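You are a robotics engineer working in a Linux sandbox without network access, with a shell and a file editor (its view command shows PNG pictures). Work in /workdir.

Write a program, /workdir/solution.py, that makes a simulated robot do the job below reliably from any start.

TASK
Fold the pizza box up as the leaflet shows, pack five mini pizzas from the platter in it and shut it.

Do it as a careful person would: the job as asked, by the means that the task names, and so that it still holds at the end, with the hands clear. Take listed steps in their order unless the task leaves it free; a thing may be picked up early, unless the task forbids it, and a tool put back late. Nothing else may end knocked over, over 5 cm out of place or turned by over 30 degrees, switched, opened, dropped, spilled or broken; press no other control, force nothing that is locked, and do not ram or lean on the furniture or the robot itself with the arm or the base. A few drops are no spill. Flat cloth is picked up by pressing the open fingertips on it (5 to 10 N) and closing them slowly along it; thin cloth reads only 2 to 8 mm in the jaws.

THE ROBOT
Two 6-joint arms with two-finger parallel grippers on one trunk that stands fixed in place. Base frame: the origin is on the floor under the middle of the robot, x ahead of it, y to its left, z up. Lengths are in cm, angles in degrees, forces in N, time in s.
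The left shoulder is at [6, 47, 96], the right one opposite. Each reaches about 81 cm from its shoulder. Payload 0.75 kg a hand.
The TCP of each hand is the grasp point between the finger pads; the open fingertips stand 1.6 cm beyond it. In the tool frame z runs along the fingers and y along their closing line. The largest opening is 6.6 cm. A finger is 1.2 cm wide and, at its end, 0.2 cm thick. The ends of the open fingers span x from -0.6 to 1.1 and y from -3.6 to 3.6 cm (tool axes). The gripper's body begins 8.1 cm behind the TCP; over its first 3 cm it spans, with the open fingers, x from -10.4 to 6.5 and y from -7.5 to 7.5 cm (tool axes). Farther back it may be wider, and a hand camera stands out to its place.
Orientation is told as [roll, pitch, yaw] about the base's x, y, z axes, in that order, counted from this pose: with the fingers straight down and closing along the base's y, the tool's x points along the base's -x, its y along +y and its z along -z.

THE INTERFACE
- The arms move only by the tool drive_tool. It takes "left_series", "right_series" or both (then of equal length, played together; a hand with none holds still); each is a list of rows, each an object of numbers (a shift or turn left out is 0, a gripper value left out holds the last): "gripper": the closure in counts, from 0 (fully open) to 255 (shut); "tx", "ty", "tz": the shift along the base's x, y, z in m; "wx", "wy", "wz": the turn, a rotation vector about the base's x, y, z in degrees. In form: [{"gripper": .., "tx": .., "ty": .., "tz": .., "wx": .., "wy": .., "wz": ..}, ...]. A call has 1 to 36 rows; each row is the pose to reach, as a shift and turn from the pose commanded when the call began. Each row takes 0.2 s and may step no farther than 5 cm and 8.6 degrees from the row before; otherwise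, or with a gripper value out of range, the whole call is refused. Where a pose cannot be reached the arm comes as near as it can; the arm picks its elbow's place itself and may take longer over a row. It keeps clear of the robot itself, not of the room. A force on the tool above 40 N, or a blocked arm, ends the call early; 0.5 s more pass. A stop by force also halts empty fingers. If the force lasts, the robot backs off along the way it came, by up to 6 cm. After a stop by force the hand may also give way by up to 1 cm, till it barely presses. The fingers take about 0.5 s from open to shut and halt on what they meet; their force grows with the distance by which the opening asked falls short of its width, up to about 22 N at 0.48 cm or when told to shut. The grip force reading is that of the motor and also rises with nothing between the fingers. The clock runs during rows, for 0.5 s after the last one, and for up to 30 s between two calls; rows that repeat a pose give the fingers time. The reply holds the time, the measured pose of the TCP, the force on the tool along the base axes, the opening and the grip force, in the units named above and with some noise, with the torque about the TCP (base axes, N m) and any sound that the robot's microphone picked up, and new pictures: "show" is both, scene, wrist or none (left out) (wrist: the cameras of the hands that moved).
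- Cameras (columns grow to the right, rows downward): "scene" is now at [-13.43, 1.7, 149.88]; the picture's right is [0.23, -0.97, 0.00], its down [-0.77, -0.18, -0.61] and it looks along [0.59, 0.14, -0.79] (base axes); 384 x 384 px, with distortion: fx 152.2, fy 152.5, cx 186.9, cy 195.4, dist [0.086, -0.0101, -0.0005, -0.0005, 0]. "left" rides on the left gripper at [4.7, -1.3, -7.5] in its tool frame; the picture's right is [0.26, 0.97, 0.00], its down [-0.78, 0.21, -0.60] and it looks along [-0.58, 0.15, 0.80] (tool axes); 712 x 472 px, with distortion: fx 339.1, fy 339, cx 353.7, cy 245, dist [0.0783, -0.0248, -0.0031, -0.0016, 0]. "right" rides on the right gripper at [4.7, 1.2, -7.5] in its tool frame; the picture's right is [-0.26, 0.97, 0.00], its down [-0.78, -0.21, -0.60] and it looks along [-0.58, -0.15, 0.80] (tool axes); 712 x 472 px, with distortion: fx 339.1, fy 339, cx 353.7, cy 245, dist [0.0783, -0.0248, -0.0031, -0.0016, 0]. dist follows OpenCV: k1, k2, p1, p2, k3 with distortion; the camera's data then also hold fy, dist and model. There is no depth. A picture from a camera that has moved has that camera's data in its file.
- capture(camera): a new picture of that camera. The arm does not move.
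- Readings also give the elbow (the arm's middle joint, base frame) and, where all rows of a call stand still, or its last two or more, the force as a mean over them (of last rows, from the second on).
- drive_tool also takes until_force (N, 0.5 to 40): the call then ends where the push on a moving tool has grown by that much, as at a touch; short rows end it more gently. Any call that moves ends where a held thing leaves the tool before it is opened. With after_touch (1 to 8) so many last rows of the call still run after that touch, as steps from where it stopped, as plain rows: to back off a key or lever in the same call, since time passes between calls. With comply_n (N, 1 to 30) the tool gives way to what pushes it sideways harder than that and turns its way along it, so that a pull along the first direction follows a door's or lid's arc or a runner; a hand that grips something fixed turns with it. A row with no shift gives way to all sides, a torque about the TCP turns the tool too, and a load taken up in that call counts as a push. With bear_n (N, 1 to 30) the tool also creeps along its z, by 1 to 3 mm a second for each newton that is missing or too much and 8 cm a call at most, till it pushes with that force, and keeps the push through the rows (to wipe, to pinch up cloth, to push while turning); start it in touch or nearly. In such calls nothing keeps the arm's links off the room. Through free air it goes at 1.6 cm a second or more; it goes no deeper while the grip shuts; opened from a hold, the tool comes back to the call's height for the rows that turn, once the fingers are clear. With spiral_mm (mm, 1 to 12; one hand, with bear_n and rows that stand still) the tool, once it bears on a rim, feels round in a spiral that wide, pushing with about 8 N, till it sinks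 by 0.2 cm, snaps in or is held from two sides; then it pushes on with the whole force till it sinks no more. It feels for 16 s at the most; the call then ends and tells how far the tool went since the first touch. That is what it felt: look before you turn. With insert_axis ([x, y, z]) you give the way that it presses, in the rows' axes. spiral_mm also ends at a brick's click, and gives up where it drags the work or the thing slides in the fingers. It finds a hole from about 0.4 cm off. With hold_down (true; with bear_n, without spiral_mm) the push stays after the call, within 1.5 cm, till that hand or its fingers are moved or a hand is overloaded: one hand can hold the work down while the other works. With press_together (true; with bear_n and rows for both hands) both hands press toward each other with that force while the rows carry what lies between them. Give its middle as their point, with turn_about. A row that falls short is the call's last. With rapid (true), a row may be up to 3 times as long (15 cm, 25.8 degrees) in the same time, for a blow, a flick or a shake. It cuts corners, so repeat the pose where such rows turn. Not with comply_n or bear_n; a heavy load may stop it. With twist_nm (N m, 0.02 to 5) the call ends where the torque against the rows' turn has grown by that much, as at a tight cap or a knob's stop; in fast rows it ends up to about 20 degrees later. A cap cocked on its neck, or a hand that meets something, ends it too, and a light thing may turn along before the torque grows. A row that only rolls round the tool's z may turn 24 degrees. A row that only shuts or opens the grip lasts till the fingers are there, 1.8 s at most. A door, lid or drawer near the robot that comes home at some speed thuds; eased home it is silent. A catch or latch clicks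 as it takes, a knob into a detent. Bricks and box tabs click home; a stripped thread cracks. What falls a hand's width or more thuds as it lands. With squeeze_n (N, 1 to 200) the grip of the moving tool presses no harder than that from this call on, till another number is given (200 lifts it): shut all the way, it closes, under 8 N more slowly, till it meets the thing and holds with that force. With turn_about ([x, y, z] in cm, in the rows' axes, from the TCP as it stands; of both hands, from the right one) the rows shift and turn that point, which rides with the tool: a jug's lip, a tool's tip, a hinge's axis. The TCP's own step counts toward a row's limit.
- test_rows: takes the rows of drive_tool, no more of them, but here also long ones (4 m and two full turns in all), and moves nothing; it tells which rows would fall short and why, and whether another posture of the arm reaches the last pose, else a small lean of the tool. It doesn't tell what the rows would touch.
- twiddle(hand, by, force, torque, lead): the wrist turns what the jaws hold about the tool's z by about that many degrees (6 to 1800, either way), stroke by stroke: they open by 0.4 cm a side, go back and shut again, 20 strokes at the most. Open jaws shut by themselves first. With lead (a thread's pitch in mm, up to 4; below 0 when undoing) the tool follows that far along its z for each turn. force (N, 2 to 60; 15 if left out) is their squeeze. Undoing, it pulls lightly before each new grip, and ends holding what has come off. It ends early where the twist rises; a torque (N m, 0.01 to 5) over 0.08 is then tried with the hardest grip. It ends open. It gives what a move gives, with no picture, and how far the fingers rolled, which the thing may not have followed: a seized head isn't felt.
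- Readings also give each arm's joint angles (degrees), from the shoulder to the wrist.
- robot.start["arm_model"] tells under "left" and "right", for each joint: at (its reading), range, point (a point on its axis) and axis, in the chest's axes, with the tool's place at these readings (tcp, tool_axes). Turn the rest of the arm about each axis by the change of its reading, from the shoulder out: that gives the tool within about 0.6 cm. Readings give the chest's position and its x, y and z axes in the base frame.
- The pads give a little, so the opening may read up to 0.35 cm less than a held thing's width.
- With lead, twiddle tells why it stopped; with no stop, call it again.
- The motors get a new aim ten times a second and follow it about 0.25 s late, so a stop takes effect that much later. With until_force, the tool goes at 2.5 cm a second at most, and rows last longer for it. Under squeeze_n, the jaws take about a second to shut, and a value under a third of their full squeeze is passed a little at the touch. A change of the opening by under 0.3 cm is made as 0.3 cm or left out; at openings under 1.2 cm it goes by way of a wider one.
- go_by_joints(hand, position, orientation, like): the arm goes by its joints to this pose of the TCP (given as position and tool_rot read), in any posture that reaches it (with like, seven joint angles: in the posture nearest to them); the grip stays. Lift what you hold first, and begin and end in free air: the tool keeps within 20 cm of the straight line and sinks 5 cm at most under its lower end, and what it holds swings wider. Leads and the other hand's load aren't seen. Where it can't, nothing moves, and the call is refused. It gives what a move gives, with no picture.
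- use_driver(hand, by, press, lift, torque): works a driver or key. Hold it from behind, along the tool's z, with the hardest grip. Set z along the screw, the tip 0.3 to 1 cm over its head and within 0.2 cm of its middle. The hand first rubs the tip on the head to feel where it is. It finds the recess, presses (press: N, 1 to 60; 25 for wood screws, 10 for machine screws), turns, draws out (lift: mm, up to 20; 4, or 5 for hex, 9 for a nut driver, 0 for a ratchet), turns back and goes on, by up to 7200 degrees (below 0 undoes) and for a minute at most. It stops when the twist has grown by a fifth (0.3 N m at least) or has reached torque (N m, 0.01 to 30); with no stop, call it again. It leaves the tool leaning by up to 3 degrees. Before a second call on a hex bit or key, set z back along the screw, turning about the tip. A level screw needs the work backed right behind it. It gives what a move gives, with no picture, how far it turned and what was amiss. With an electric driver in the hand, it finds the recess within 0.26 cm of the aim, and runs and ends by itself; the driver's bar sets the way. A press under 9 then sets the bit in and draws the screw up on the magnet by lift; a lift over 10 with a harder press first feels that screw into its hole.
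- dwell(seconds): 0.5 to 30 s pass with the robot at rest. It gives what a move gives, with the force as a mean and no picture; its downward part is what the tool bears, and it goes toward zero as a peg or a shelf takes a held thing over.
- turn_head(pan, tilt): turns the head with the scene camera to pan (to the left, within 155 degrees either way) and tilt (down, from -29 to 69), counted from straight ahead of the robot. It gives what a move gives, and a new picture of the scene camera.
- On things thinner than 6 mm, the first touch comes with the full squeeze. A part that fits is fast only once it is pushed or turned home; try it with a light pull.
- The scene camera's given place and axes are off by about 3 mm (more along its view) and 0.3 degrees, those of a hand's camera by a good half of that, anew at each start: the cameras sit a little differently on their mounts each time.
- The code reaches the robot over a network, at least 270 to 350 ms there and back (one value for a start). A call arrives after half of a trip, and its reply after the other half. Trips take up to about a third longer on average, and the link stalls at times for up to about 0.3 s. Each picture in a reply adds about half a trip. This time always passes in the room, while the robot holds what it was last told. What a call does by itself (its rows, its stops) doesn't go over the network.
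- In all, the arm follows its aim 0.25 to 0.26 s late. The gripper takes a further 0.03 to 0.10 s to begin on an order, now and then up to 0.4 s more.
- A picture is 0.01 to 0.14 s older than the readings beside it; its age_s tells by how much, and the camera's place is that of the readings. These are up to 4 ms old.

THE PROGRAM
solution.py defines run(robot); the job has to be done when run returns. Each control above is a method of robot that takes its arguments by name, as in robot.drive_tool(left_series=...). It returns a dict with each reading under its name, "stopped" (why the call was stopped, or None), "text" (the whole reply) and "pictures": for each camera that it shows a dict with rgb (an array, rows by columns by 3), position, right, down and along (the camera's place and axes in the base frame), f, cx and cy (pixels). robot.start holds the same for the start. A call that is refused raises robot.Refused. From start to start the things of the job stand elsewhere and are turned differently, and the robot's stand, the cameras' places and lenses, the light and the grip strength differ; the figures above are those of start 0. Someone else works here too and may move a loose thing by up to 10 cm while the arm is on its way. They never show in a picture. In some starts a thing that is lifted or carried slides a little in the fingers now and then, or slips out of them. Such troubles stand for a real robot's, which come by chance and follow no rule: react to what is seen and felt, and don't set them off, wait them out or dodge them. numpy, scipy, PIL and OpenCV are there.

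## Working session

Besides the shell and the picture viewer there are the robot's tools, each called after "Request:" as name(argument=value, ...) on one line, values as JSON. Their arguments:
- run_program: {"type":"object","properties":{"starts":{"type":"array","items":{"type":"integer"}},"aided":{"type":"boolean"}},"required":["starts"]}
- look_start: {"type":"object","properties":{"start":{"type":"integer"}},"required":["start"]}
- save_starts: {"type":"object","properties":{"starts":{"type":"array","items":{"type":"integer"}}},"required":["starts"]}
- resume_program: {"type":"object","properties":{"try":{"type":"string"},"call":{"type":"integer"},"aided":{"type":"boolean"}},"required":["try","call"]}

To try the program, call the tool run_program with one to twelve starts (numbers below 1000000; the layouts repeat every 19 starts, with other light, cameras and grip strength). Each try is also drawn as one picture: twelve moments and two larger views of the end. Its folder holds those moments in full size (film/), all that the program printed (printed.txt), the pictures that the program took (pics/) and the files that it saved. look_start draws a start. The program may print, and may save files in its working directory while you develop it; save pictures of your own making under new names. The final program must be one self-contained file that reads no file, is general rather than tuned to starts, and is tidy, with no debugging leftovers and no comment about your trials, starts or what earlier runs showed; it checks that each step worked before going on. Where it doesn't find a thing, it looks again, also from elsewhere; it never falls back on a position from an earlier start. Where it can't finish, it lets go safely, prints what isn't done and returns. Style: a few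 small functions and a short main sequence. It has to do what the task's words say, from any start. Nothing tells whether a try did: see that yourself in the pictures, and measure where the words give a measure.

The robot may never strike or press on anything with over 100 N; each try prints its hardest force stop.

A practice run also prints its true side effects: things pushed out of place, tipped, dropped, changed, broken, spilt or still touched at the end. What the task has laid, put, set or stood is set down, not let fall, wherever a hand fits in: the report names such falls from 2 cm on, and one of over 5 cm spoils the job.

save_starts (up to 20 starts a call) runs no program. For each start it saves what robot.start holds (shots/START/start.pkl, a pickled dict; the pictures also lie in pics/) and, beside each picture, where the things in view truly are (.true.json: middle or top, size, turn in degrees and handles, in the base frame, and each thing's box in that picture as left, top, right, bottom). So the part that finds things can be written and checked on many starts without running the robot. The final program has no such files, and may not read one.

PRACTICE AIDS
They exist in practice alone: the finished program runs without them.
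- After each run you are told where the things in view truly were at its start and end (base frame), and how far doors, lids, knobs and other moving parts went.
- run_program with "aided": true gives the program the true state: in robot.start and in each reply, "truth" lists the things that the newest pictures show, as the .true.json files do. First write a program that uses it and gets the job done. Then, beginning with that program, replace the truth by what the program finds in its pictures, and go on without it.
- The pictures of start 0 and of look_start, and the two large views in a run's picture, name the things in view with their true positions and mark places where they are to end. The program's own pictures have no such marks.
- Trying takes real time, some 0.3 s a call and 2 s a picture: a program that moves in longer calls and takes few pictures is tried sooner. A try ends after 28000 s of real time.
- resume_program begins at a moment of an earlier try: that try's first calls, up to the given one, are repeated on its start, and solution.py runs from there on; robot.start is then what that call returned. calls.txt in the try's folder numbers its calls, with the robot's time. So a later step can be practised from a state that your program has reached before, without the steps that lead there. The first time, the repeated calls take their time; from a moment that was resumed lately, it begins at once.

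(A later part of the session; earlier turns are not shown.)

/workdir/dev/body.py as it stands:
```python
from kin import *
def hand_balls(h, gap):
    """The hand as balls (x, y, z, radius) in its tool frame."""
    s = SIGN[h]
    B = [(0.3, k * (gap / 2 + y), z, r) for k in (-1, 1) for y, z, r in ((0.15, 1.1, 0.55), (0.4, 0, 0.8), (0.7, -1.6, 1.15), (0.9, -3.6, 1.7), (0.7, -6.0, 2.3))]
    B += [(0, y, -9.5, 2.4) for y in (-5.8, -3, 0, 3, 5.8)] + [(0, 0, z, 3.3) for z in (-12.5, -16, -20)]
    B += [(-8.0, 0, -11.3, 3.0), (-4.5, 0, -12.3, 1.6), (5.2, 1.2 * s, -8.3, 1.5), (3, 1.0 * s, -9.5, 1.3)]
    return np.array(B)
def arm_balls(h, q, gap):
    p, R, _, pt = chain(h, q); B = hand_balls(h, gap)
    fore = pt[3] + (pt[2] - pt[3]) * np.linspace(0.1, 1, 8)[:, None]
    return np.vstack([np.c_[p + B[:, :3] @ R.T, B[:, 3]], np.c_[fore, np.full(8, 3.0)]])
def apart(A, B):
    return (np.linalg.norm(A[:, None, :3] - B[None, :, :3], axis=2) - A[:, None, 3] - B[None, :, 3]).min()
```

```bash
cd /workdir/dev; cat arm.py logrobot.py devlib.py
```

```text
from kin import *
from track import *
OPEN = 6.6
GIVE = np.radians([0.75, 0.15, 0.15, 0.8, 0.4, 0.0])
class Trouble(Exception): pass

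def gravity(h, q):
    p, R, ax, pt = chain(h, q); tau = np.zeros(6)
    for m, c, k in ((0.8, (pt[1] + pt[2]) / 2, 2), (0.9, pt[2] * 0.45 + pt[3] * 0.55, 3), (0.75, pt[3] + R[:, 2] * 8, 6)):
        tau[:k] += m * 0.0981 * (ax[:, 1] * (c - pt)[:, 0] - ax[:, 0] * (c - pt)[:, 1])[:k]
    return tau

class Arm:
    def __init__(self, name, start):
        self.name, self.cal, self.way, self.gap = name, np.zeros(14), np.zeros(6), OPEN
        self.lost = False
        self.soft, self.trim, self.seen, self.push = np.ones((2, 6)), np.zeros(6), [], np.zeros(3)
        self.read(start); self.goal = self.q.copy(); self.cmd = fk(name, self.q + self.lead(self.q))
    def read(self, r):
        h = self.name; near = joints(r, h); q = ik(h, *readpose(r, h), near)
        self.q = near if q is None or np.abs(q - near).max() > 0.02 else q
        self.force, self.width = np.array(r[h + '_ft_force']), r[h + '_grip_width']
    def bias(self, q, cal=None):
        cal = self.cal if cal is None else cal; g = gravity(self.name, q)
        return cal[:6] + np.array([0, 0, cal[12] * (g[2] - 3.3), 0, cal[13] * g[4], 0])
    def pose(self, q=None):
        q = self.q if q is None else q
        return fk(self.name, q + self.bias(q))
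    def solve(self, p, R, near=None):
        q = ik(self.name, p, R, self.goal if near is None else near)
        return None if q is None else q - self.bias(q)
    def lead_parts(self, q, way):
        g = gravity(self.name, q)
        return np.radians([-0.148 * g * [0, 1, 1, 0, 0, 0], way * (np.abs(g) * [0, 0.112, 0.125, 0, 0, 0] + [0.1, 0, 0, 0.2, 0.19, 0.2])])
    def strain(self, q, push):
        p, R, ax, pt = chain(self.name, q)
        return GIVE * (np.cross(ax, p + R[:, 2] * 1.6 - pt) @ push) / 100
    def lead(self, q):
        return (self.lead_parts(q, self.way) * self.soft).sum(0) + self.trim
    def camera(self, pic, q, cal=None):
        cal = self.cal if cal is None else cal
        p0, R0_ = fk(self.name, q); p1, R1 = fk(self.name, q + self.bias(q, cal)); Rc, tc = campose(pic)
        return R1 @ expm(cal[9:12]) @ R0_.T @ ortho(Rc), p1 + R1 @ (R0_.T @ (tc - p0) + cal[6:9])

class Rig:
    def __init__(self, robot):
        self.robot, self.last = robot, robot.start
        self.arms = {h: Arm(h, robot.start) for h in SIGN}
    def take(self, r):
        self.last = r
        for a in self.arms.values():
            if a.name + '_position' in r: a.read(r)
        return r
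    def sync(self, a, p, R):
        r = self.take(self.robot.go_by_joints(hand=a.name, position=[float(x) for x in p], orientation=[float(x) for x in rpy_of(R)]))
        a.cmd, a.goal, a.trim, a.lost = (np.array(p, float), R), a.q.copy(), np.zeros(6), False
    def play(self, plans, **kw):
        """plans: arm -> [(joints, gap)], one entry for each row."""
        n = max(len(p) for p in plans.values()); poses = {}
        for a, plan in plans.items():
            poses[a] = []
            for q, gap, push in plan + plan[-1:] * (n - len(plan)):
                a.way = np.clip(a.way + (q + a.strain(q, push) - a.goal - a.strain(a.goal, a.push)) / np.radians(0.12), -1, 1); a.goal, a.push = q, push
                if push[2] < -9: a.way[1:3] = np.sign(a.strain(q, push)[1:3])
                a.gap = a.gap if gap is None else gap
                poses[a].append((*fk(a.name, q + a.lead(q) + a.strain(q, push)), a.gap))
        show = kw.pop('show', 'none'); fine = {a: [] for a in plans}
        for i in range(n):
            was = {a: poses[a][i - 1] if i else a.cmd for a in plans}
            k = int(max(max(np.linalg.norm(poses[a][i][0] - was[a][0]) / 4.8, np.linalg.norm(rotvec(poses[a][i][1] @ was[a][1].T)) / 0.145) for a in plans)) + 1
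            for a in plans:
                (p0, Ra), (p1, Rb, gap) = was[a][:2], poses[a][i]
                fine[a] += [(p0 + (p1 - p0) * j / k, expm(rotvec(Rb @ Ra.T) * j / k) @ Ra, gap) for j in range(1, k + 1)]
        poses, n = fine, len(fine[a])
        i = 0
        for _ in range(n // 36 + 6):
            series, j = {}, min(i + 36, n)
            for a in plans:
                (pc, Rc), part = a.cmd, poses[a][i:j]
                series[a.name + '_series'] = [dict(zip(('gripper', 'tx', 'ty', 'tz', 'wx', 'wy', 'wz'), map(float, (
                    np.clip(255 * (1 - gap / OPEN), 0, 255), *(p - pc) / 100, *np.degrees(rotvec(R @ Rc.T)))))) for p, R, gap in part]
            r = self.take(self.robot.drive_tool(**series, show=show if j == n else 'none', **kw))
            for a in plans: a.cmd = poses[a][j - 1][:2]
            short = [l for l in r['text'].split('\n') if 'out of reach' in l]
            if short:
                print('short:', short)
                for a in plans: a.lost = True
            if r['stopped']:
                go_on = 'left the tool' in r['stopped']; print('(left)' if go_on else r['stopped'][:99])
                for a in self.arms.values():
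                    if not (go_on and a in plans): a.goal, a.way, a.push = a.q.copy(), a.way * 0, np.zeros(3)
                    a.cmd = fk(a.name, a.q + (a.lead_parts(a.q, 0 * a.way) * a.soft).sum(0)); a.lost = True
                if not go_on: break
                j = i + int(r['stopped'].split('row ')[1].split()[0]) - 1
            i = j
            if i >= n: break
        return r

def line(a, poses, step=1.0, turn=5.0, start=None):
    """Rows through poses (p, R, gap or None), in straight lines."""
    q = a.goal if start is None else start; p0, R0_ = a.pose(q); plan = []; f0 = a.push
    for p, R, gap, *f in poses:
        f = np.array(f[0], float) if f else np.zeros(3)
        w = rotvec(R @ R0_.T); n = max(1, int(np.ceil(max(np.linalg.norm(p - p0) / step, np.linalg.norm(f - f0) / 8, np.degrees(np.linalg.norm(w)) / turn) - 1e-3)))
        for k in range(1, n + 1):
            was, q = q, a.solve(p0 + (p - p0) * k / n, expm(w * k / n) @ R0_, q)
            if not inlim(q) or np.abs(q - was).max() > 0.5: raise Trouble('%s hand cannot reach %s' % (a.name, np.round(p)))
            plan.append((q, gap, f0 + (f - f0) * k / n))
        p0, R0_, f0 = p, R, f
    return plan

def swing(a, q1, gap=None, start=None):
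    q0 = a.goal if start is None else start
    P = [fk(a.name, q0 + (q1 - q0) * s) for s in np.linspace(0, 1, 11)]
    d = max(max(np.linalg.norm(x[0] - y[0]) / 2.8, np.degrees(np.linalg.norm(rotvec(x[1] @ y[1].T))) / 6.0) for x, y in zip(P, P[1:]))
    n = max(1, int(np.ceil(d * 10)))
    return [(q0 + (q1 - q0) * k / n, gap, np.zeros(3)) for k in range(1, n + 1)]

def learn(a):
    """Refit how far the joints sag and stick, from a free move that has just ended."""
    a.seen.append((a.lead_parts(a.goal, a.way), ik(a.name, *a.cmd, a.goal) - a.q))
    for j in (1, 2):
        A = np.array([s[0][:, j] for s in a.seen]) / np.radians(0.2); y = np.array([s[1][j] for s in a.seen]) / np.radians(0.2)
        a.soft[:, j] = np.linalg.solve(A.T @ A + np.eye(2) * 25, A.T @ y + 25)

def tool(az, tilt, roll=0.0):
    """Fingers leaning by tilt from straight down toward azimuth az; at roll 0 the camera is underneath."""
    return rz(np.radians(az)) @ ry(-np.radians(tilt)) @ rz(np.radians(roll)) @ R0

def calibrate(rig, shots, box):
    """shots: (arm, joints, picture, fitted R, fitted t, information). box: x, y, z, yaw."""
    from scipy.optimize import least_squares
    arms = list(rig.arms.values())
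    sd = np.r_[np.radians([1, 1, 1, 2.5, 2.5, 2.5]), [0.2] * 3, np.radians([0.2] * 3), np.radians([0.1, 0.5])]
    def res(x):
        B = rz(x[3]); out = [(x[:4] - box) / [2, 2, 0.4, 0.1]]
        cal = {a: x[4 + 14 * i:18 + 14 * i] for i, a in enumerate(arms)}
        for a, q, pic, R, t, W in shots:
            Rc, tc = a.camera(pic, q, cal[a])
            out.append(W @ np.r_[rotvec(B.T @ Rc @ R.T), B.T @ (tc - x[:3]) - t])
        return np.concatenate(out + [cal[a] / sd for a in arms])
    s = least_squares(res, np.r_[box, np.zeros(28)], loss='soft_l1', f_scale=2.5, x_scale=np.r_[1, 1, 1, 0.02, sd, sd], max_nfev=25)
    for i, a in enumerate(arms): a.cal = s.x[4 + 14 * i:18 + 14 * i]
    return s.x[:4], s.fun[4:-28].reshape(-1, 6)

def weight(cov):
    floor = np.diag(np.r_[[np.radians(0.08)] * 3, [0.04] * 3] ** 2)
    return np.linalg.cholesky(np.linalg.inv(cov[:6, :6] + floor)).T
import pickle, cv2, threading, os, time, sys
class Log:
    def __init__(self, robot, limit=3000):
        self.r = robot; self.Refused = robot.Refused; self.start = robot.start; self.f = open('log.pkl', 'wb'); self.n = 0
        self.note = {}; self.t0 = time.time(); self.idle = time.time(); self.limit = limit
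        threading.Thread(target=self.watch, daemon=True).start()
        self.put('start', {}, robot.start)
    def watch(self):
        ev = threading.Event()
        while True:
            ev.wait(5)
            if (self.idle and time.time() - self.idle > 240) or time.time() - self.t0 > self.limit + 200:
                print('WATCHDOG', flush=True); os._exit(3)
    def put(self, name, kw, rep):
        rep = dict(rep); rep.pop('text', None) if name == 'capture' else None
        rep['pictures'] = {c: {**p, 'rgb': cv2.imencode('.jpg', p['rgb'], [1, 97, 7, 0x111111])[1]} for c, p in (rep.get('pictures') or {}).items()}
        pickle.dump(dict(n=self.n, name=name, kw=kw, rep=rep, note=self.note, real=time.time() - self.t0), self.f); self.f.flush(); self.note = {}; self.n += 1
    def __getattr__(self, name):
        def call(**kw):
            if time.time() - self.t0 > self.limit: raise SystemExit('real-time limit')
            self.idle = None
            try: rep = getattr(self.r, name)(**kw)
            finally: self.idle = time.time()
            self.put(name, kw, rep); return rep
        return call
np.set_printoptions(precision=2, suppress=True, linewidth=200)
SHORT = {'left side': 'side-', 'right side': 'side+', 'left front ear': 'fear-', 'right front ear': 'fear+', 'left back ear': 'bear-', 'right back ear': 'bear+',
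         'front wall': 'front', 'wall top': 'top', 'inner wall': 'inner', 'back wall': 'back', 'lid': 'lid', 'lid flap': 'flap', 'left lid wing': 'wing-', 'right lid wing': 'wing+'}
def tangles(r): return {SHORT[t['name'][10:]]: t['now'] for t in r.get('truth') or [] if t['name'][10:] in SHORT}
def tbox(r):
    T = {t['name']: t for t in r.get('truth') or []}
    if 'pizza box' not in T: return None
    b = T['pizza box']
    return np.array([*b['centre'][:2], b['centre'][2] - 0.1, np.radians(b['yaw'])]), b['tilt']
def W(box, p): return box[:3] + rz(box[3]) @ np.array(p, float)
def Bx(box, p): return rz(box[3]).T @ (p - box[:3])
def report(rig, box, tag=''):
    r = rig.last; tb = tbox(r); s = tag + ' |'
    for a in rig.arms.values():
        p, R = a.pose(); g, Rg = a.pose(a.goal); tip = np.array([0.3, 0, 1.6])
        s += ' %s tip %s err %s F %s w %.1f|' % (a.name[0], Bx(box, p + R @ tip), Bx(box, p + R @ tip) - Bx(box, g + Rg @ tip), np.round(a.force), a.width)
    if tb: s += ' box %s %.0f t%s' % (Bx(box, tb[0][:3]), np.degrees(tb[0][3] - box[3]), tb[1])
    print(rig.robot.n - 1, s, {k: round(v) for k, v in tangles(r).items() if abs(v) > 0.6}, r.get('sound') or '', flush=True)
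def devcal(rig, box):
    L, Rr = rig.arms['left'], rig.arms['right']; shots = []
    for a, s in ((L, 1), (Rr, -1)): rig.sync(a, [30, 32 * s, 102], R0)
    for a, s in ((L, 1), (Rr, -1)):
        for u, v, z, tilt, roll in ((0, 14, 19, 15, 0), (6, 8, 14, 10, 60), (-6, 6, 14, 20, -50), (3, 2, 9, 35, 15), (2, 10, 12, 5, 110), (-3, 10, 16, 25, -20)):
            p = W(box, [u, v * s, z]); d = p - shoulder(a.name)
            for extra in (0, 10, 20, 30):
                q = a.solve(p, tool(np.degrees(np.arctan2(d[1], d[0])), tilt + extra, roll * s))
                if inlim(q) and q[2] > 0.5: break
            else: continue
            plan = swing(a, q); r = rig.play({a: plan + plan[-1:]}, show='wrist'); learn(a)
            pic = r['pictures'][a.name]; Rc, tc = a.camera(pic, a.q); B = rz(box[3])
            R, t, _, info = fit(pic, B.T @ Rc, B.T @ (tc - box[:3]), {})
            if info['good'] > 40: shots.append((a, a.q.copy(), pic, R, t, weight(info['cov'])))
        rig.play({a: swing(a, a.solve(np.array([30, 28 * s, 98.]), tool(-40 * s, 10)))})
    box, res = calibrate(rig, shots, box)
    print('box', box, np.degrees(box[3]), 'res', np.sqrt((res ** 2).mean(1)))
    for a in (L, Rr): print(np.degrees(a.cal[:6]), a.cal[6:9], np.degrees(a.cal[9:]), a.soft[:, 1:3].ravel())
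    return box
def save(rig, box, name):
    pickle.dump((box, {h: dict(vars(a)) for h, a in rig.arms.items()}), open(name, 'wb'))
def low(R, gap=0.0, side=0):
    """Tool point of the lowest corner of the tip(s)."""
    ys = [s * (gap / 2 + t) for s in ((-1, 1) if side == 0 else (side,)) for t in (0, 0.25)]
    P = np.array([(x, y, 1.6) for x in (-0.2, 0.8) for y in ys]); z = P @ R[2]
    return P[z < z.min() + 0.03].mean(0)
def at(box, p, R, gap=0.0, side=0): return W(box, p) - R @ low(R, gap, side), R, gap
def report(rig, box, tag='', hands='lr'):
    r = rig.last; tb = tbox(r); s = tag + ' |'
    for a in rig.arms.values():
        if a.name[0] not in hands: continue
        p, R = a.pose(); g, Rg = a.pose(a.goal); tip = low(Rg, a.width, getattr(a, 'side', 0))
        s += ' %s %s e%s F%s w%.1f/%.0f|' % (a.name[0], Bx(box, p + R @ tip), Bx(box, p + R @ tip) - Bx(box, g + Rg @ tip), np.round(rz(box[3]).T @ a.force).astype(int), a.width, r.get(a.name + '_finger_force', 0))
    if tb: s += ' box %s %.0f t%s' % (np.round(Bx(box, tb[0][:3]), 1), np.degrees(tb[0][3] - box[3]), tb[1])
    snd = [l for l in r['text'].split('\n') if 'sound' in l or 'click' in l]
    print(rig.robot.n - 1, s, ' '.join('%s:%.0f' % (k, v) for k, v in sorted(tangles(r).items()) if abs(v) > 0.6), *snd, flush=True)
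def restore(rig, path):
    box, st = pickle.load(open(path, 'rb'))
    for h, a in rig.arms.items(): vars(a).update(st[h])
    return box
def unit(v): v = np.array(v, float); return v / np.linalg.norm(v)
def padtool(box, d, e, beta, gamma, flip=False):
    """Pads facing along d (box frame), ramp by beta, leaning along e by gamma. Returns R and the side of the pushing finger."""
    d, e, up = np.array([*d, 0.0]), np.array([*e, 0.0]), np.array([0, 0, 1.0]); b, g = np.radians([beta, gamma])
    n = d * np.cos(b) + up * np.sin(b); z = np.cos(g) * (d * np.sin(b) - up * np.cos(b)) + np.sin(g) * e
    s = 1 if (np.cross(n, z) @ e < 0) != flip else -1
    return rz(box[3]) @ np.array([np.cross(s * n, z), s * n, z]).T, -s

UP = np.array([0, 0, 1.0])
def v3(d): return np.array([d[0], d[1], 0.0])
def orient(box, d, e, phi, gamma, flip=False):
    """closing line along d (outward) raised by phi; fingers leaning along e by gamma, camera underneath. Returns R, side of outer finger."""
    d, e = v3(d), v3(e); f, g = np.radians([phi, gamma])
    n = d * np.cos(f) + UP * np.sin(f); z = np.cos(g) * (d * np.sin(f) - UP * np.cos(f)) + np.sin(g) * e
    s = 1 if (np.cross(n, z) @ e < 0) != flip else -1
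    return rz(box[3]) @ np.array([np.cross(s * n, z), s * n, z]).T, s
def padtip(gap, s, gamma): return np.array([0.3 + np.clip(gamma / 10, -0.5, 0.5), s * gap / 2, 1.6])
def put(box, p, R, pt, gap): return W(box, p) - R @ pt, R, gap
class Dev:
    def __init__(self, robot, limit, state=None):
        self.known = {}; self.robot = Log(robot, limit); self.rig = Rig(self.robot); self.L, self.R = self.rig.arms['left'], self.rig.arms['right']
        if state: self.box0, self.t0 = restore(self.rig, state)
        else:
            self.t0 = tbox(robot.start)[0]; self.box0 = devcal(self.rig, self.t0.copy()); self.rig.take(self.robot.capture(camera='scene'))
            save(self.rig, (self.box0, self.t0), 'state.pkl'); print('CAL DONE', self.robot.n - 1)
        self.box = self.box0.copy(); self.upd()
    def upd(self):
        tb = tbox(self.rig.last)
        if tb is not None: self.box[:] = self.box0 + (tb[0] - self.t0) * [1, 1, 0, 1]
        return self.box
    def ang(self, n): return self.angles().get(n, 0.0)
    def angles(self):
        self.known.update(tangles(self.rig.last)); return self.known
    def rep(self, tag, hands='lr'):
        self.angles()
        d = apart(*[arm_balls(a.name, a.q + a.bias(a.q), a.width) for a in (self.L, self.R)])
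        report(self.rig, self.box, tag + (' CLOSE %.1f' % d if d < 2 else ''), hands)
    def go(self, a, poses, tag, step=1.0, turn=5.0, **kw):
        r = self.rig.play({a: line(a, poses, step, turn)}, **kw); self.rep(tag, a.name[0]); return r
    def fly(self, moves, tag, **kw):
        for a in moves:
            if a.lost: self.rig.sync(a, *fk(a.name, a.goal + a.lead(a.goal)))
        r = self.rig.play({a: swing(a, self.must(a, p, R), g) for a, (p, R, g) in moves.items()}, **kw); self.rep(tag, ''.join(a.name[0] for a in moves)); return r
    def must(self, a, p, R):
        q = a.solve(p, R)
        if not inlim(q): raise Trouble('%s cannot reach %s' % (a.name, p))
        return q
    def azim(self, a, p):
        d = W(self.box, p) - shoulder(a.name); return np.degrees(np.arctan2(d[1], d[0]))
    def up(self, a, dz, gap=None):
        p, R = a.pose(a.goal); self.go(a, [(p + UP * dz, R, gap)], 'up', 1.5)
    def mark(self, name):
        save(self.rig, (self.box0, self.t0), name + '.pkl'); print('MARK', name, self.robot.n - 1, flush=True)
def Fb(box, f): return (rz(box[3]) @ np.array(f, float),)
def hold(D, a, u, v, f, tilt=38, daz=10):
    box = D.box; Rh = tool(D.azim(a, [u, v, 0]) + daz * SIGN[a.name], tilt); a.side = 0
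    D.fly({a: at(box, [u, v, 7], Rh)}, 'above')
    D.go(a, [at(box, [u, v, 1.0], Rh), at(box, [u, v, 0.3], Rh), at(box, [u, v, 0.3], Rh) + Fb(box, [0, 0, -f])], 'hold'); D.upd()
def lift(D, a, name, h, d, e, Ln, gamma, beta, pre, ths, release=True):
    box = D.upd(); h, d3 = np.array([*h, 0.15]), v3(d); F = lambda f: Fb(box, f)
    def arc(th):
        t = np.radians(th); return h + (d3 * np.cos(t) + UP * np.sin(t)) * Ln + (d3 * np.sin(t) - UP * np.cos(t)) * 0.15
    R, k = orient(box, d, e, -beta, gamma); a.side = k; G = 6.0; pt = padtip(G, k, gamma)
    P = lambda p, g=G: put(box, p, R, pt, g)
    D.fly({a: P(arc(0) + d3 * 0.6 + UP * 7)}, 'above')
    o = arc(0) + d3 * 0.55
    D.go(a, [P(o + UP), P(o), P(o) + F([0, 0, -3])], 'down')
    D.go(a, [P(arc(0)) + F(-d3 * pre - 3 * UP)] * 3, 'preload', 0.3)
    for th in ths:
        t = np.radians(th)
        D.go(a, [P(arc(th)) + F(-pre * (d3 * np.cos(t) + UP * np.sin(t) * 0.5))], 'arc %.0f' % th, 0.5)
        if th > 14 and D.ang(name) < 1.5: break
    p, _ = a.pose(a.goal); B = rz(box[3])
    if release: D.go(a, [(p + B @ (d3 * 0.5 + UP * 0.5), R, G), (p + B @ (d3 * 2.5 + UP * 0.5), R, G), (p + B @ (d3 * 2.5 + UP * 4), R, G)], 'release')
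    return D.ang(name) > 5
def pinch(D, a, name, h, d, e, Ln, gam, sq, press, phis):
    box = D.upd(); G = 6.5; c = np.array([*h, 0.3]) + v3(d) * (Ln + 0.45 - G)
    def pin(phi, G, z=0.0):
        R, k = orient(box, d, e, phi, gam); a.side = k
        return put(box, c + UP * z, R, padtip(G, -k, gam), G)
    D.fly({a: pin(-2.5, G, 6)}, 'pinch above')
    D.go(a, [pin(-2.5, G, 1), pin(-2.5, G), pin(-2.5, G) + Fb(box, [0, 0, -press])], 'pinch down')
    pp = lambda phi: pin(phi, 6.0)[:2] + (0.0,) + Fb(box, -press * UP - v3(d) * 3)
    D.go(a, [pp(-2.5)] * 3, 'pinch squeeze', squeeze_n=sq)
    for phi in phis:
        D.go(a, [pp(phi)], 'pinch %d' % phi, turn=3)
        if a.width < 3 or (phi > 8 and D.ang(name) < 1): break
    p, R = a.pose(a.goal); D.go(a, [(p, R, 6.6)] * 2 + [(p + UP * 5, R, 6.6)], 'open', squeeze_n=200)
    return D.ang(name) > 5

def sweep(D, a, name, h, d, e, Ln, gamma, top, beta=5, dwell=0, back=True):
    box = D.upd(); h, d3 = np.array([*h, 0.15]), v3(d)
    R, k = orient(box, d, e, -beta, gamma); a.side = k; G = 6.6; pt = padtip(G, k, gamma)
    P = lambda p, g=G: put(box, p, R, pt, g)
    def arc(th):
        t = np.radians(th); o = d3 * np.sin(t) - UP * np.cos(t); r = d3 * np.cos(t) + UP * np.sin(t)
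        return h + r * (Ln - 0.1) + o * 0.15 - UP * min(1.2, Ln * np.sin(t) - 0.15) if th < 85 else h + r * (Ln - 1.2) + o * 0.15
    th0 = D.ang(name); a0 = arc(min(th0, 80)) + d3 * 0.8; hi = a0 * [1, 1, 0] + UP * 8
    D.fly({a: P(hi)}, 'above')
    path = [P(a0)] + [P(arc(th)) for th in np.linspace(th0, top, int((top - th0) / 12) + 2)]
    D.go(a, path + path[-1:] * 2, 'push %d' % top)
    if dwell: D.rig.take(D.robot.dwell(seconds=dwell)); D.rep('dwell', '')
    if back: D.go(a, [P(arc(th) + (d3 * np.sin(np.radians(th)) - UP * np.cos(np.radians(th))) * 0.3) for th in np.linspace(top, 50, int((top - 50) / 15) + 2)[1:]] + [P(h + d3 * 4.5 + UP * 8)], 'back')
```

```bash
cd /workdir/dev; cat prim.py; cat exp22.py
```

```text
def wall_frame(d, th):
    t = np.radians(th); d = v3(d)
    return d * np.cos(t) + UP * np.sin(t), d * np.sin(t) - UP * np.cos(t)
def stroke(D, a, name, h, d, e, Ln, gamma, top, beta=5, pre=6, k0=1.0, stops=(), far=None):
    box = D.upd(); h, d3 = np.array([*h, 0.15]), v3(d); th0 = max(D.ang(name), 0)
    if far: Rf, tf = frames(D.angles())[far[0]]; x = Rf @ np.array([*far[1], 0.0]) + tf - h; th0 = max(np.degrees(np.arctan2(x[2], x @ d3)), 0)
    R, k = orient(box, d, e, -beta, gamma); a.side = k; G = 6.6; pt = padtip(G, k, gamma)
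    P = lambda p, f=(0, 0, 0): put(box, p, R, pt, G) + Fb(box, f)
    r, o = wall_frame(d, th0); e0 = min((h + r * Ln + o * 0.15)[2] - (-0.0 if th0 < 3 else 0.05), 1.2)
    def tip(th):
        r, o = wall_frame(d, th); eng = np.interp(th, [50, 85], [e0, 1.2])
        return h + r * Ln + o * 0.15 - eng * (UP + d3 * np.tan(np.radians(beta)) if th < 90 - beta else r)
    def force(th):
        r, o = wall_frame(d, th)
        return -r * np.interp(th, [35, 70], [pre, 0]) - o * k0 * np.interp(th - th0, [0, 15, 145], [0, 3.5, 10])
    a0 = tip(th0) + d3 * 0.7; dn = -UP * (7 if th0 < 3 else 0)
    D.fly({a: P(a0 * [1, 1, 0] + UP * 7)[:3]}, 'above')
    if th0 < 3:
        t0, f0 = tip(th0), force(th0)
        D.go(a, [P(a0 + UP), P(a0), P(a0 - UP * 0.2), P(t0 - UP * 0.2), P(t0 - UP * 0.2, f0)] + [P(t0 + UP * z, f0) for z in np.linspace(-0.2, 0.6, 9)], 'engage'); th0 = np.degrees(0.6 / Ln)
    else: D.go(a, [P(a0 + UP), P(a0), P(tip(th0)), P(tip(th0), force(th0)), P(tip(th0), force(th0))], 'engage')
    for t in (*stops, top):
        path = [P(tip(th), force(th)) for th in np.linspace(th0 if t == (*stops, top)[0] else was, t, int((t - (th0 if t == (*stops, top)[0] else was)) / 8) + 2)[1:]]; was = t
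        D.go(a, path + path[-1:], 'push %d' % t)
    r, o = wall_frame(d, top); rest = max(0.56 * (top - 12), 0)
    back = [P(tip(th) + wall_frame(d, th)[1] * 0.3) for th in np.linspace(top, max(rest - 10, 60), 5)[1:]] if top > 75 else [P(tip(top) + d3 * 2.5)]
    D.go(a, back + [(back[-1][0] + UP * 5, R, G)], 'back', 1.5)
def ear(D, a, s, m, gamma, top=145, beta=0, stops=()):
    box = D.upd(); k_ = '-+'[s > 0]; name = 'fb'[m > 0] + 'ear' + k_; d = (s, 0)
    r, o = wall_frame(d, D.ang('side' + k_)); e = np.array([0, m, 0.0]); h = np.array([s * 9.65, m * 9.83, 0.15]) + r * 2.7
    R, k = orient(box, d, (0, -m), -beta, gamma); a.side = -k
    def pose(psi, off=0.0, rho=3.9, dz=0.0):
        t = np.radians(psi); n = e * np.sin(t) + o * np.cos(t)
        p = h + (e * np.cos(t) - o * np.sin(t)) * rho + n * (0.15 + off + np.interp(psi, [0, 60, 90, 140], [0.9, 0.8, 0.5, 0.25]))
        gap = np.clip((h - p) @ o + 0.7, 0, 6.6)
        return put(box, p + UP * dz, R, np.array([0.3, -k * gap / 2, 1.6]), gap)
    psi0 = D.ang(name)
    D.fly({a: pose(psi0, 1.0, dz=5)}, 'above')
    D.go(a, [pose(psi0, 1.0)], 'down'); was = psi0
    for t in (*stops, top):
        path = [pose(x) for x in np.linspace(was, t, int((t - was) / 10) + 2)]; was = t
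        D.go(a, path + path[-1:] * 2, 'ear %d' % t)
    D.go(a, [pose(x, 0.3) for x in np.linspace(top, top / 2 - 5, 5)[1:]] + [pose(top / 2 - 5, 0.5, dz=5)], 'back', 1.5)
def unhold(D, a, u=0, v=None):
    p, R = a.pose(a.goal); D.go(a, [(p, R, None), (p + UP * 8, R, None)], 'unhold', 2)


def roll(D, a, gamma, way, beta=27, u=0.0, approach=True, fmax=24):
    box = D.upd(); A = D.angles(); al0, ps0 = A.get('front', 0), A.get('top', 0) + A.get('inner', 0)
    def pose(al, ps, beta, off=0.0, dz=0.0, gap=None, f=0.0):
        top = min(max(ps / 2, ps - 12), 90); Rf, tf = frames(dict(front=al, top=top, inner=ps - top))['inner']
        p = Rf @ np.array([u, -19.2, -0.15 - off]) + tf; R, k = orient(box, (0, -1), (1, 0), -beta, gamma); a.side = -k
        o = wall_frame((0, -1), al)[1]
        g = np.clip((0.25 - (p - [0, -10.16, 0.15]) @ o) / np.sin(np.radians(al + beta)), 4.4 if ps < 91 else 0, 6.6) if gap is None else gap
        return put(box, p + UP * dz, R, padtip(g, -k, gamma), g) + Fb(box, Rf[:, 2] * f)
    if approach:
        D.fly({a: pose(al0, ps0, beta, 1.8, 4)[:3]}, 'above')
        D.go(a, [pose(al0, ps0, beta, 1.8), pose(al0, ps0, beta, 0.5)] + [pose(al, ps0, beta, 0.4, f=2) for al in np.linspace(al0, way[0][0], 4)], 'wall up')
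    for al, ps, b in way:
        D.go(a, [pose(al, ps, b, np.interp(ps, [0, 100], [0.3, 0]), f=5 if ps < 140 else 0)], 'roll %d %d' % (al, ps), 0.6)
        if a.force[2] > fmax: return False
    if ps < 180: return True
    p = pose(90, 180, 0, gap=1.0)
    D.go(a, [p[:2] + (0.0,)] * 4, 'squeeze')
    D.go(a, [p[:2] + (3.0,)] * 3, 'open')
    D.go(a, [(p[0] + UP * 7, p[1], 3.0)], 'up', 1.5, show='both')
    return True

def grasp(D, a, s, v, gamma, th=93, press=6):
    box = D.upd(); R, k = orient(box, (s, 0), (0, -1), th - 90, gamma); a.side = 0
    P = lambda du, z, g, f=0: put(box, [s * (9.65 + du), v, z], R, np.array([0.3, 0, 1.6]), g) + Fb(box, [0, 0, -f])
    D.fly({a: P(0.8, 8, 5.0)[:3]}, 'above')
    D.go(a, [P(0.8, 1.3, 5.0), P(0.4, 1.3, 3.0), P(0.1, 1.3, 1.5), P(-0.05, 1.3, 0.0), P(-0.05, 1.3, 0.0), P(-0.05, 1.3, 0.0), P(-0.05, 1.3, 0.0, press)], 'grasp')
def ungrasp(D, a, s):
    p, R = a.pose(a.goal); out = rz(D.box[3]) @ np.array([s * 0.8, 0, 0])
    D.go(a, [(p, R, 0.0), (p, R, 2.0), (p + out, R, 5.0), (p + out, R, 5.0), (p + out + UP * 7, R, 5.0)], 'ungrasp', 1.5)

def tuck(D, a, gamma, steps, u=0.0):
    box = D.box
    for z, beta, g, kw in steps:
        R, k = orient(box, (0, -1), (1, 0), -beta, gamma); a.side = -k
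        p = put(box, [u, -10.31 + (5 - z) * np.tan(np.radians(min(beta, 0))), z], R, padtip(g if g else a.width + 0.1, k, gamma), g)
        D.go(a, [p] * 2, 'tuck %.1f %d %.1f' % (z, beta, g), 0.4, 3, **kw)

def curl(D, a, name, h, d, e, Ln, gam, phi1, sq=12, press=16, shut=(), th0=None, stops=()):
    box = D.upd(); th0 = np.radians(max(D.ang(name), 0) if th0 is None else th0); d3 = v3(d)
    ain = 6.1 - Ln * np.cos(th0) - 0.15 * np.sin(th0); phi0 = -2.5
    off = (Ln * np.cos(th0) + ain) * np.sin(np.radians(2.5)) + Ln * np.sin(th0) - 0.3
    c = np.array([*h, 0.3]) - d3 * ain
    def pose(phi, gap, cmd, z=0.0, f=0.0):
        R, k = orient(box, d, e, phi, gam); a.side = k
        return put(box, c + UP * z - d3 * 0.1, R, low(R, gap, -k), cmd) + Fb(box, -f * UP - d3 * 2 * (f > 0 and cmd < 6.5))
    def span(phi):
        f = np.radians(phi); dl = np.arcsin(min((off + ain * np.sin(f) + 0.25) / Ln, 0.87))
        return Ln * np.cos(dl) + 0.15 * np.sin(dl) + ain * np.cos(f) - 0.15 * np.sin(f) - 0.1
    D.fly({a: pose(phi0, 6.55, 6.6, 7)[:3]}, 'above')
    D.go(a, [pose(phi0, 6.55, 6.6, 1), pose(phi0, 6.55, 6.6), pose(phi0, 6.55, 6.6, 0, press)], 'down')
    P = lambda phi: pose(phi, span(phi), span(phi) - 0.7, 0, press)
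    D.go(a, [P(phi0)] * 4, 'squeeze', squeeze_n=sq); was = phi0
    for t in (*stops, phi1):
        D.go(a, [P(x) for x in np.linspace(was, t, int((t - was) / 3) + 2)[1:]], 'curl %d' % t); was = t
    g = span(phi1)
    for phi, g1 in shut:
        n = int((g - g1) / 0.35) + 2
        D.go(a, [pose(x, y, y - 0.3, 0, press) for x, y in zip(np.linspace(was, phi, n), np.linspace(g, g1, n))], 'shut %d %.1f' % (phi, g1), squeeze_n=200); was, g = phi, g1
    D.go(a, [pose(was, x, x, 0, 6) for x in np.linspace(g, 6.55, int((6.55 - g) / 0.9) + 2)[1:]] + [pose(was, 6.55, 6.6, 0.5), pose(was, 6.55, 6.6, 4)], 'open', squeeze_n=200)
    print('   rest', name, D.ang(name))

def curl(D, a, name, h, d, e, Ln, gam, top=178, phimax=36, sq=9, press=28, th0=None, every=6, ff=5):
    box = D.upd(); th0 = np.radians(max(D.ang(name), 0) if th0 is None else th0); d3 = v3(d)
    face = lambda r, th: r * np.array([np.cos(th), np.sin(th)]) + 0.15 * np.array([np.sin(th), -np.cos(th)]) - [0, 0.15]
    E = face(Ln, th0); ain = min(6.15 - E[0], Ln + 0.5); E[0] += ain; fm = np.radians(phimax)
    phi0 = max(np.radians(-2.5), np.arctan2(E[1], E[0]) - np.arcsin(min(max(Ln - ain * np.sin(fm), 0.8) / np.hypot(*E), 1)))
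    off = E[1] * np.cos(phi0) - E[0] * np.sin(phi0); way = []; r = None
    for th in np.arange(th0, np.radians(top) + 0.01, np.radians(5)):
        if r is None:
            E = face(Ln, th) + [ain, 0]; phi = max([np.arctan2(E[1], E[0]) - np.arcsin(min(off / np.hypot(*E), 1))] + [w[0] for w in way])
            if phi > fm:
                phi = fm
                if th - phi < np.radians(58): break
            gap = E @ [np.cos(phi), np.sin(phi)]
            if th - phi > np.pi / 2: r = ain * np.sin(phi)
        if r is not None:
            P = face(r, th) + [ain, 0]; phi, gap = np.arctan2(P[1], P[0]), np.hypot(*P)
            if (face(Ln, th) + [ain, 0]) @ [np.cos(phi), np.sin(phi)] < 0.3: break
        way.append((phi, gap, np.degrees(th)))
    c = np.array([*h, 0.3]) - d3 * ain
    def pose(phi, gap, cmd, z=0.0, f=0.0, g=0.0):
        R, k = orient(box, d, e, np.degrees(phi), gam); a.side = k
        return put(box, c + UP * z - d3 * 0.1, R, low(R, gap, -k), cmd) + Fb(box, -f * UP - d3 * g)
    print('   plan a %.1f off %.1f phi0 %.0f r %s end %.0f' % (ain, off, np.degrees(phi0), r, way[-1][2]))
    D.fly({a: pose(phi0, 6.55, 6.6, 7)[:3]}, 'above')
    D.go(a, [pose(phi0, 6.55, 6.6, 1), pose(phi0, 6.55, 6.6), pose(phi0, 6.55, 6.6, 0, press)], 'down')
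    P = lambda phi, gap, th: pose(phi, gap - 0.1, gap - 0.45, 0, press, ff)
    D.go(a, [P(*way[0])] * 3, 'squeeze', squeeze_n=sq)
    for i in range(1, len(way), every):
        part = way[i:i + every]
        D.go(a, [P(*w) for w in part], 'curl th%.0f phi%.0f g%.1f' % (part[-1][2], np.degrees(part[-1][0]), part[-1][1]), squeeze_n=sq if part[0][2] - np.degrees(part[0][0]) < 50 else 200)
    phi, g = way[-1][:2]; f1 = max(phi, np.radians(22)) if r else phi
    D.go(a, [pose(x, y, y, 0, 6) for x, y in zip(np.linspace(phi, f1, 5), np.linspace(g, 6.55, 5))] + [pose(f1, 6.55, 6.6, 0.5), pose(f1, 6.55, 6.6, 4)], 'open', squeeze_n=200)
    print('   rest', name, D.ang(name))

def lid_pt(tau, P, b=None):
    b = min(tau, 78) if b is None else b
    Rf, tf = frames(dict(back=b, lid=tau - b))['lid']; return Rf @ np.array(P, float) + tf
def raise_lid(D, a, s=-1, top=85):
    box = D.upd(); a.side = 0
    def P(tau, g, dz=0.0):
        R, k = orient(box, (s, 0), (0, 1), 0, np.interp(tau, [20, 85], [0, 28]), flip=True)
        return put(box, lid_pt(tau, [s * 9.15, 27, 2.2], tau) + UP * dz, R, np.array([0.3, 0, 1.0]), g)
    D.fly({a: P(0, 3.5, 6)}, 'above')
    D.go(a, [P(0, 3.5), P(0, 0), P(0, 0), P(0, 0), P(0, 0), P(0, 0)], 'grip', squeeze_n=10)
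    for t0, t1 in ((0, 30), (30, 60), (60, top)):
        D.go(a, [P(t, 0) for t in np.linspace(t0, t1, 5)[1:]], 'raise %d' % t1, 1.5)
    D.go(a, [P(t, 0) for t in np.linspace(top, 0.5 * top - 5, 6)[1:]], 'ease', 1.5)
    p, R, _ = P(0.5 * top - 5, 0)
    D.go(a, [(p, R, 3.0)] * 3 + [(p + rz(box[3]) @ np.array([0, -5, 6]), R, 3.0)], 'let go', 1.5, squeeze_n=200)
def swing_lid(D, a, taus, gam=10, u=0.0, approach=True, t0=None):
    box = D.box
    def P(tau, out=0.0, dz=0.0):
        R, k = orient(box, (0, 1), (1, 0), np.interp(tau, [80, 140], [-5, 28]), gam); a.side = k
        b = min(tau, 78) + np.interp(tau, [168, 180], [0, 12])
        C = lid_pt(tau, [u, 34.45, -0.15], b); r, o = wall_frame((0, 1), tau)
        p = C - 1.5 * (UP if tau < 90 else r)
        return put(box, p + np.array([0, out, dz]), R, padtip(6.6, k, gam), 6.6)
    was = D.ang('back') + D.ang('lid') if t0 is None else t0
    if approach:
        D.fly({a: P(was, 1.5, 6)}, 'above'); D.go(a, [P(was, 1.5), P(was)], 'behind', 1.5)
    for t in taus:
        D.go(a, [P(x) for x in np.linspace(was, t, int(abs(t - was) / 5) + 2)[1:]], 'swing %d' % t, 1.5); was = t
def swing_lid(D, a, taus, approach=True, t0=None, u=0.0, f=0):
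    box = D.box; R = tool(np.degrees(box[3]) - 75, 40); a.side = 0
    def P(tau, out=0.0, dz=0.0):
        b = min(tau, 86) + np.interp(tau, [168, 180], [0, 4])
        p = lid_pt(tau, [u, np.interp(tau, [60, 120], [32.8, 31]), -0.2], b)
        return put(box, p + np.array([0, out, dz]), R, np.array([np.interp(tau, [100, 140], [-0.2, 0.8]), 0, 1.6]), 0.0) + Fb(box, [0, 0, -f])
    was = D.ang('back') + D.ang('lid') if t0 is None else t0
    if approach:
        D.fly({a: P(was, 5, 4)[:3]}, 'above'); D.go(a, [P(was, 4, -1.5), P(was, 0.5, -1)], 'behind', 1.5)
    for t in taus:
        D.go(a, [P(x) for x in np.linspace(was, t, int(abs(t - was) / 5) + 2)[1:]], 'swing %d' % t, 1.5); was = t
def pack(D, a, spots, sq=4.5):
    P = sorted([t['centre'] for t in D.rig.take(D.robot.capture(camera='scene'))['truth'] if t['name'] == 'mini pizza'], key=lambda c: -c[1]); a.side = 0
    for c, (u, v, tilt) in zip(P, spots):
        c = np.array(c) + (D.box0 - D.t0)[:3] * [1, 1, 0]; c[2] = D.box[2] + 1.2 + 0.75; d = c - shoulder(a.name)
        R = tool(np.degrees(np.arctan2(d[1], d[0])) + 20, tilt); pt = np.array([0.3, 0, 1.35]); p = c - R @ pt
        D.fly({a: (p + UP * 9, R, 6.6)}, 'above')
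        D.go(a, [(p + UP * 2, R, 6.6), (p, R, 6.6), (p, R, 6.6)], 'down', 1.5)
        D.go(a, [(p, R, 0.0)] * 6, 'grip', squeeze_n=sq)
        D.go(a, [(p + UP * 9, R, 0.0)], 'lift', 1.5)
        R = tool(np.degrees(D.upd()[3]) + 82, tilt); p = W(D.box, [u, v, 0.3 + 0.75]) - R @ pt
        D.fly({a: (p + UP * 9, R, 0.0)}, 'carry')
        D.go(a, [(p + UP * 1, R, 0.0), (p, R, 0.0), (p, R, 0.0)], 'set', 1.5)
        D.go(a, [(p, R, 6.1)] * 3 + [(p + UP * 9, R, 6.1)], 'release', 1.5)
    print([(np.round(Bx(tbox(D.rig.last)[0], np.array(t['centre'])), 1), t['tilt']) for t in D.rig.last['truth'] if t['name'] == 'mini pizza'])
def close(D, L, Rr, f=8):
    box = D.upd(); Rh = tool(np.degrees(box[3]) + 85, 42, 0); Rr.side = 0
    D.fly({Rr: at(box, [0, -9.9, 10], Rh)}, 'above')
    D.go(Rr, [at(box, [0, -9.9, 5.8], Rh), at(box, [0, -9.9, 5.1], Rh), at(box, [0, -9.9, 5.1], Rh) + Fb(box, [0, 0, -10])], 'hold')
    swing_lid(D, L, (70, 100, 115, 130, 140))
    tip = lambda v, z: put(box, [0, v, z], Rh, np.array([-0.2, 0, 1.6]), 0.0)
    D.go(Rr, [at(box, [0, -9.9, 5.8], Rh), tip(-14, 7)], 'unhold', 2, show='both'); D.mark('half'); D.upd()
    swing_lid(D, L, (150, 158), approach=False, t0=140); D.upd()
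    D.go(Rr, [tip(-14, 9.6), tip(-8.7, 9.6)], 'tuck', 1.0)
    R = tool(np.degrees(box[3]) - 75, 40)
    for tau, z in ((163, 7.9), (168, 6.2), (172, 6.2)):
        p = put(box, lid_pt(tau, [0, 31, -0.2], 86), R, np.array([0.8, 0, 1.6]), 0.0)
        D.rig.play({L: line(L, [p], 0.4), Rr: line(Rr, [tip(-8.7, z)], 0.4)}); D.rep('both %d' % tau)
    D.go(Rr, [tip(-14, 7), tip(-20, 9)[:2] + (6.6,)], 'out', 2, show='wrist')
    swing_lid(D, L, (176, 180), approach=False, t0=172)
    swing_lid(D, L, (180,), approach=False, t0=180, f=f)
    D.up(L, 2); D.up(L, 8)
    D.rig.take(D.robot.dwell(seconds=10)); D.rep('dwell', ''); D.rig.take(D.robot.capture(camera='right')); D.rig.take(D.robot.capture(camera='scene')); D.rep('end', '')
def run(robot):
    D = Dev(robot, 1500, '/workdir/runs/026_start12/curled.pkl'); L, Rr, box = D.L, D.R, D.box
    D.known.update({'wing+': 19, 'side+': 89, 'side-': 91, 'bear+': 74, 'bear-': 84})
    hold(D, Rr, 0, -4, 15, 25)
    ear(D, L, 1, 1, 20, 178); ear(D, L, -1, 1, 10, 178); unhold(D, Rr)
    D.fly({L: at(box, [0, 26, 12], tool(-45, 15), 6.6), Rr: at(box, [0, -15, 14], tool(70, 15), 6.6)}, 'away', show='both')
    curl(D, L, 'wing+', (9.2, 26), (1, 0), (0, -1), 3.95, -15, every=30); D.mark('ears')
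    curl(D, L, 'wing+', (9.2, 26), (1, 0), (0, -1), 3.95, -15, top=128, every=30)
    curl(D, L, 'flap', (0, 34.3), (0, 1), (1, 0), 4.1, 5, every=30)
    curl(D, L, 'wing-', (-9.2, 26), (-1, 0), (0, -1), 3.95, 5, top=128, every=30)
    hold(D, Rr, 0, -4, 15, 25)
    raise_lid(D, L); unhold(D, Rr)
    D.fly({L: at(box, [0, 26, 26], tool(-45, 15), 6.6), Rr: at(box, [0, -8, 16], tool(70, 15), 6.6)}, 'away', show='both'); D.upd(); D.mark('raised')
    pack(D, Rr, [(4.2, 4.8, 27), (-4.2, 4.8, 22), (0, 0, 20), (4.2, -4.6, 15), (-4.2, -4.6, 10)]); D.mark('packed')
    close(D, L, Rr)
```

```bash
cd /workdir; ls runs/032_start12 runs/030_start12 runs/030_start12/film tmp | head -120; tail -30 runs/030_start12/printed.txt; cat dev/show.sh dev/build.sh
```

```text
runs/030_start12:
calls.txt
film
film.png
half.pkl
log.pkl
pics
printed.txt
shut.pkl
solution.py

runs/030_start12/film:
00_543s.png
01_543s.png
02_574s.png
03_574s.png
04_601s.png
05_601s.png
06_624s.png
07_624s.png
08_643s.png
09_643s.png
10_644s.png
11_644s.png

runs/032_start12:
calls.txt
ears.pkl
film
film.png
log.pkl
pics
printed.txt
raised.pkl
solution.py

tmp:
a.png
all.png
an2.pkl
1 above | r [ 0.08 -9.94 10.03] e[ 0.08 -0.04  0.03] F[ 7  4 -4] w0.0/17| box [-0.1 -0.5  0.1] -1 t0 fear-:90 flap:98 front:90 inner:99 lid:-1 side+:89 side-:92 top:80 wing+:95
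2 hold | r [ -0.06 -10.04   5.26] e[-0.06 -0.14  0.16] F[-5 -4 16] w0.0/16| box [-0.1 -0.5  0.1] -1 t0 bear+:91 bear-:93 fear-:90 flap:98 front:90 inner:99 side+:89 side-:92 top:80
3 above | l [-0.08 36.84 12.08] e[ 0.12 -0.02  0.02] F[2 0 2] w0.0/17| box [-0.1 -0.5  0.1] -1 t0 fear-:90 flap:98 front:90 inner:99 lid:-1 side+:89 side-:92 top:80 wing+:95
4 behind | l [-0.14 32.66  7.11] e[0.06 0.3  0.05] F[ 5  2 -3] w0.0/17| box [-0.1 -0.5  0.1] -1 t0 fear-:90 flap:98 front:90 inner:99 lid:-1 side-:92 top:80 wing+:95 wing-:91
5 swing 70 | l [-0.09 18.91 20.45] e[0.11 0.18 0.01] F[-5  2  0] w0.0/16| box [-0.1 -0.5  0.1] -1 t0 fear-:90 flap:98 front:90 inner:99 lid:5 side-:92 top:80 wing+:95 wing-:91
6 swing 100 | l [-0.2   8.66 20.58] e[ 0.    0.12 -0.14] F[-5  4  0] w0.0/17| box [-0.1 -0.5  0.2] -1 t0 fear-:90 flap:98 front:90 inner:99 lid:8 side-:92 top:80 wing+:95 wing-:91
7 swing 125 | l [ 0.18  2.   17.89] e[ 0.26  0.26 -0.06] F[-5  6  0] w0.0/16| box [-0.1 -0.5  0.2] -1 t0 fear-:90 flap:98 front:90 inner:99 lid:33 side-:92 top:80 wing+:95 wing-:91
8 unhold | r [ -3.27 -21.84   8.17] e[ 0.07 -0.03  0.07] F[ 6  2 -4] w6.6/0| box [-0.1 -0.8  0.1] -1 t0 back:91 fear-:90 flap:98 front:90 inner:99 lid:33 top:80 wing+:95 wing-:91
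MARK half 8
9 swing 145 | l [ 0.25 -2.44 14.36] e[0.25 0.09 0.06] F[-4  5  1] w0.0/17| box [-0.1 -1.2  0.1] -1 t0 fear-:90 flap:98 front:90 inner:99 lid:52 side+:89 top:80 wing+:95 wing-:91
10 swing 160 | l [ 0.2  -4.44 10.76] e[0.2  0.07 0.14] F[-4  5  3] w0.0/16| box [-0.1 -1.2  0.1] -1 t0 fear-:90 flap:98 front:90 inner:99 lid:67 side+:89 side-:92 top:80 wing+:95 wing-:91
11 swing 166 | l [ 0.18 -4.96  9.11] e[0.18 0.06 0.1 ] F[-4  5  3] w0.0/17| box [-0.1 -1.2  0.1] -1 t0 fear-:90 flap:98 front:90 inner:99 lid:74 side+:89 side-:92 top:80 wing+:95 wing-:91
12 swing 170 | l [ 0.2  -5.26  7.94] e[0.2  0.06 0.02] F[-6  5  3] w0.0/17| box [-0.1 -1.2  0.1] -1 t0 fear-:90 flap:98 front:90 inner:99 lid:79 side+:89 side-:92 top:80 wing+:95 wing-:91
13 swing 174 | l [ 0.27 -5.51  6.87] e[0.27 0.1  0.04] F[-4  6  3] w0.0/17| box [ 0.  -1.2  0.1] -1 t0 fear-:90 flap:98 front:90 inner:99 lid:83 side+:89 side-:92 top:80 wing+:95 wing-:91
14 swing 177 | l [ 0.31 -5.66  6.  ] e[0.31 0.1  0.02] F[-5  6  3] w0.0/17| box [ 0.  -1.2  0.1] -1 t0 fear-:90 flap:98 front:90 inner:99 lid:86 side+:89 side-:92 top:80 wing+:95 wing-:91
15 swing 180 | l [ 0.32 -5.82  5.36] e[0.32 0.06 0.21] F[-2  2  3] w0.0/17| box [ 0.  -1.2  0.1] -1 t0 fear-:90 flap:98 front:90 inner:99 lid:88 side+:89 side-:92 top:80 wing+:95 wing-:91
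16 swing 180 | l [ 0.08 -5.56  4.65] e[ 0.08  0.32 -0.5 ] F[1 0 3] w0.0/17| box [-0.1 -1.2  0.1] -1 t0 fear-:90 flap:98 front:90 inner:99 lid:91 side+:89 side-:91 top:80 wing+:95 wing-:91
17 swing 180 | l [ 0.02 -5.5   4.49] e[ 0.02  0.38 -0.66] F[-1  1 10] w0.0/17| box [-0.1 -1.2  0.1] -1 t0 fear-:90 flap:98 front:90 inner:99 lid:92 side+:89 side-:91 top:80 wing+:95 wing-:91
18 swing 180 | l [ 0.03 -5.5   4.47] e[ 0.03  0.38 -0.68] F[ 4 -3 14] w0.0/17| box [-0.1 -1.2  0.1] -1 t0 fear-:90 flap:98 front:90 inner:99 lid:92 side+:89 side-:91 top:80 wing+:95 wing-:91
19 pic | l [ 0.03 -5.5   4.47] e[ 0.03  0.38 -0.68] F[ 4 -3 14] w0.0/0| r [ -3.41 -21.82   8.28] e[-0.07 -0.02  0.18] F[ 2  1 -4] w6.6/0| box [-0.1 -1.2  0.1] -1 t0 fear-:90 flap:98 front:90 inner:99 lid:92 side+:89 side-:91 top:80 wing+:95 wing-:91
20 up | l [-0.   -5.76  7.12] e[-0.    0.12 -0.03] F[ 1 -1 -4] w0.0/17| box [-0.2 -1.1  0.1] -1 t0 fear-:90 flap:98 front:90 inner:99 lid:84 side+:89 side-:91 top:80 wing+:95 wing-:91
21 up | l [ 0.15 -5.75 15.27] e[0.15 0.13 0.12] F[ 2 -3 -4] w0.0/17| box [-0.2 -1.1  0.1] -1 t0 fear-:90 flap:98 front:90 inner:99 lid:65 side+:89 top:80 wing+:95 wing-:91
22 away | l [ 0.21 14.19 24.96] e[ 0.2   0.19 -0.04] F[ 7 -5  1] w6.5/0| box [ 0.2 -0.6  0.1] -2 t0 back:54 flap:98 front:90 inner:99 lid:57 side-:91 top:80 wing+:95 wing-:91
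MARK shut 22
#!/bin/bash
cut -c1-220 /workdir/runs/$1*/printed.txt | sed -E "s/($2)[+-]?:-?[0-9]+ ?//g"
#!/bin/bash
cd /workdir/dev; cat kin.py body.py box.py track.py arm.py logrobot.py devlib.py "$@" | grep -v -E '^from (kin|box|track|arm) import' > ../solution.py; cd ..; python3 -c "import solution"
```

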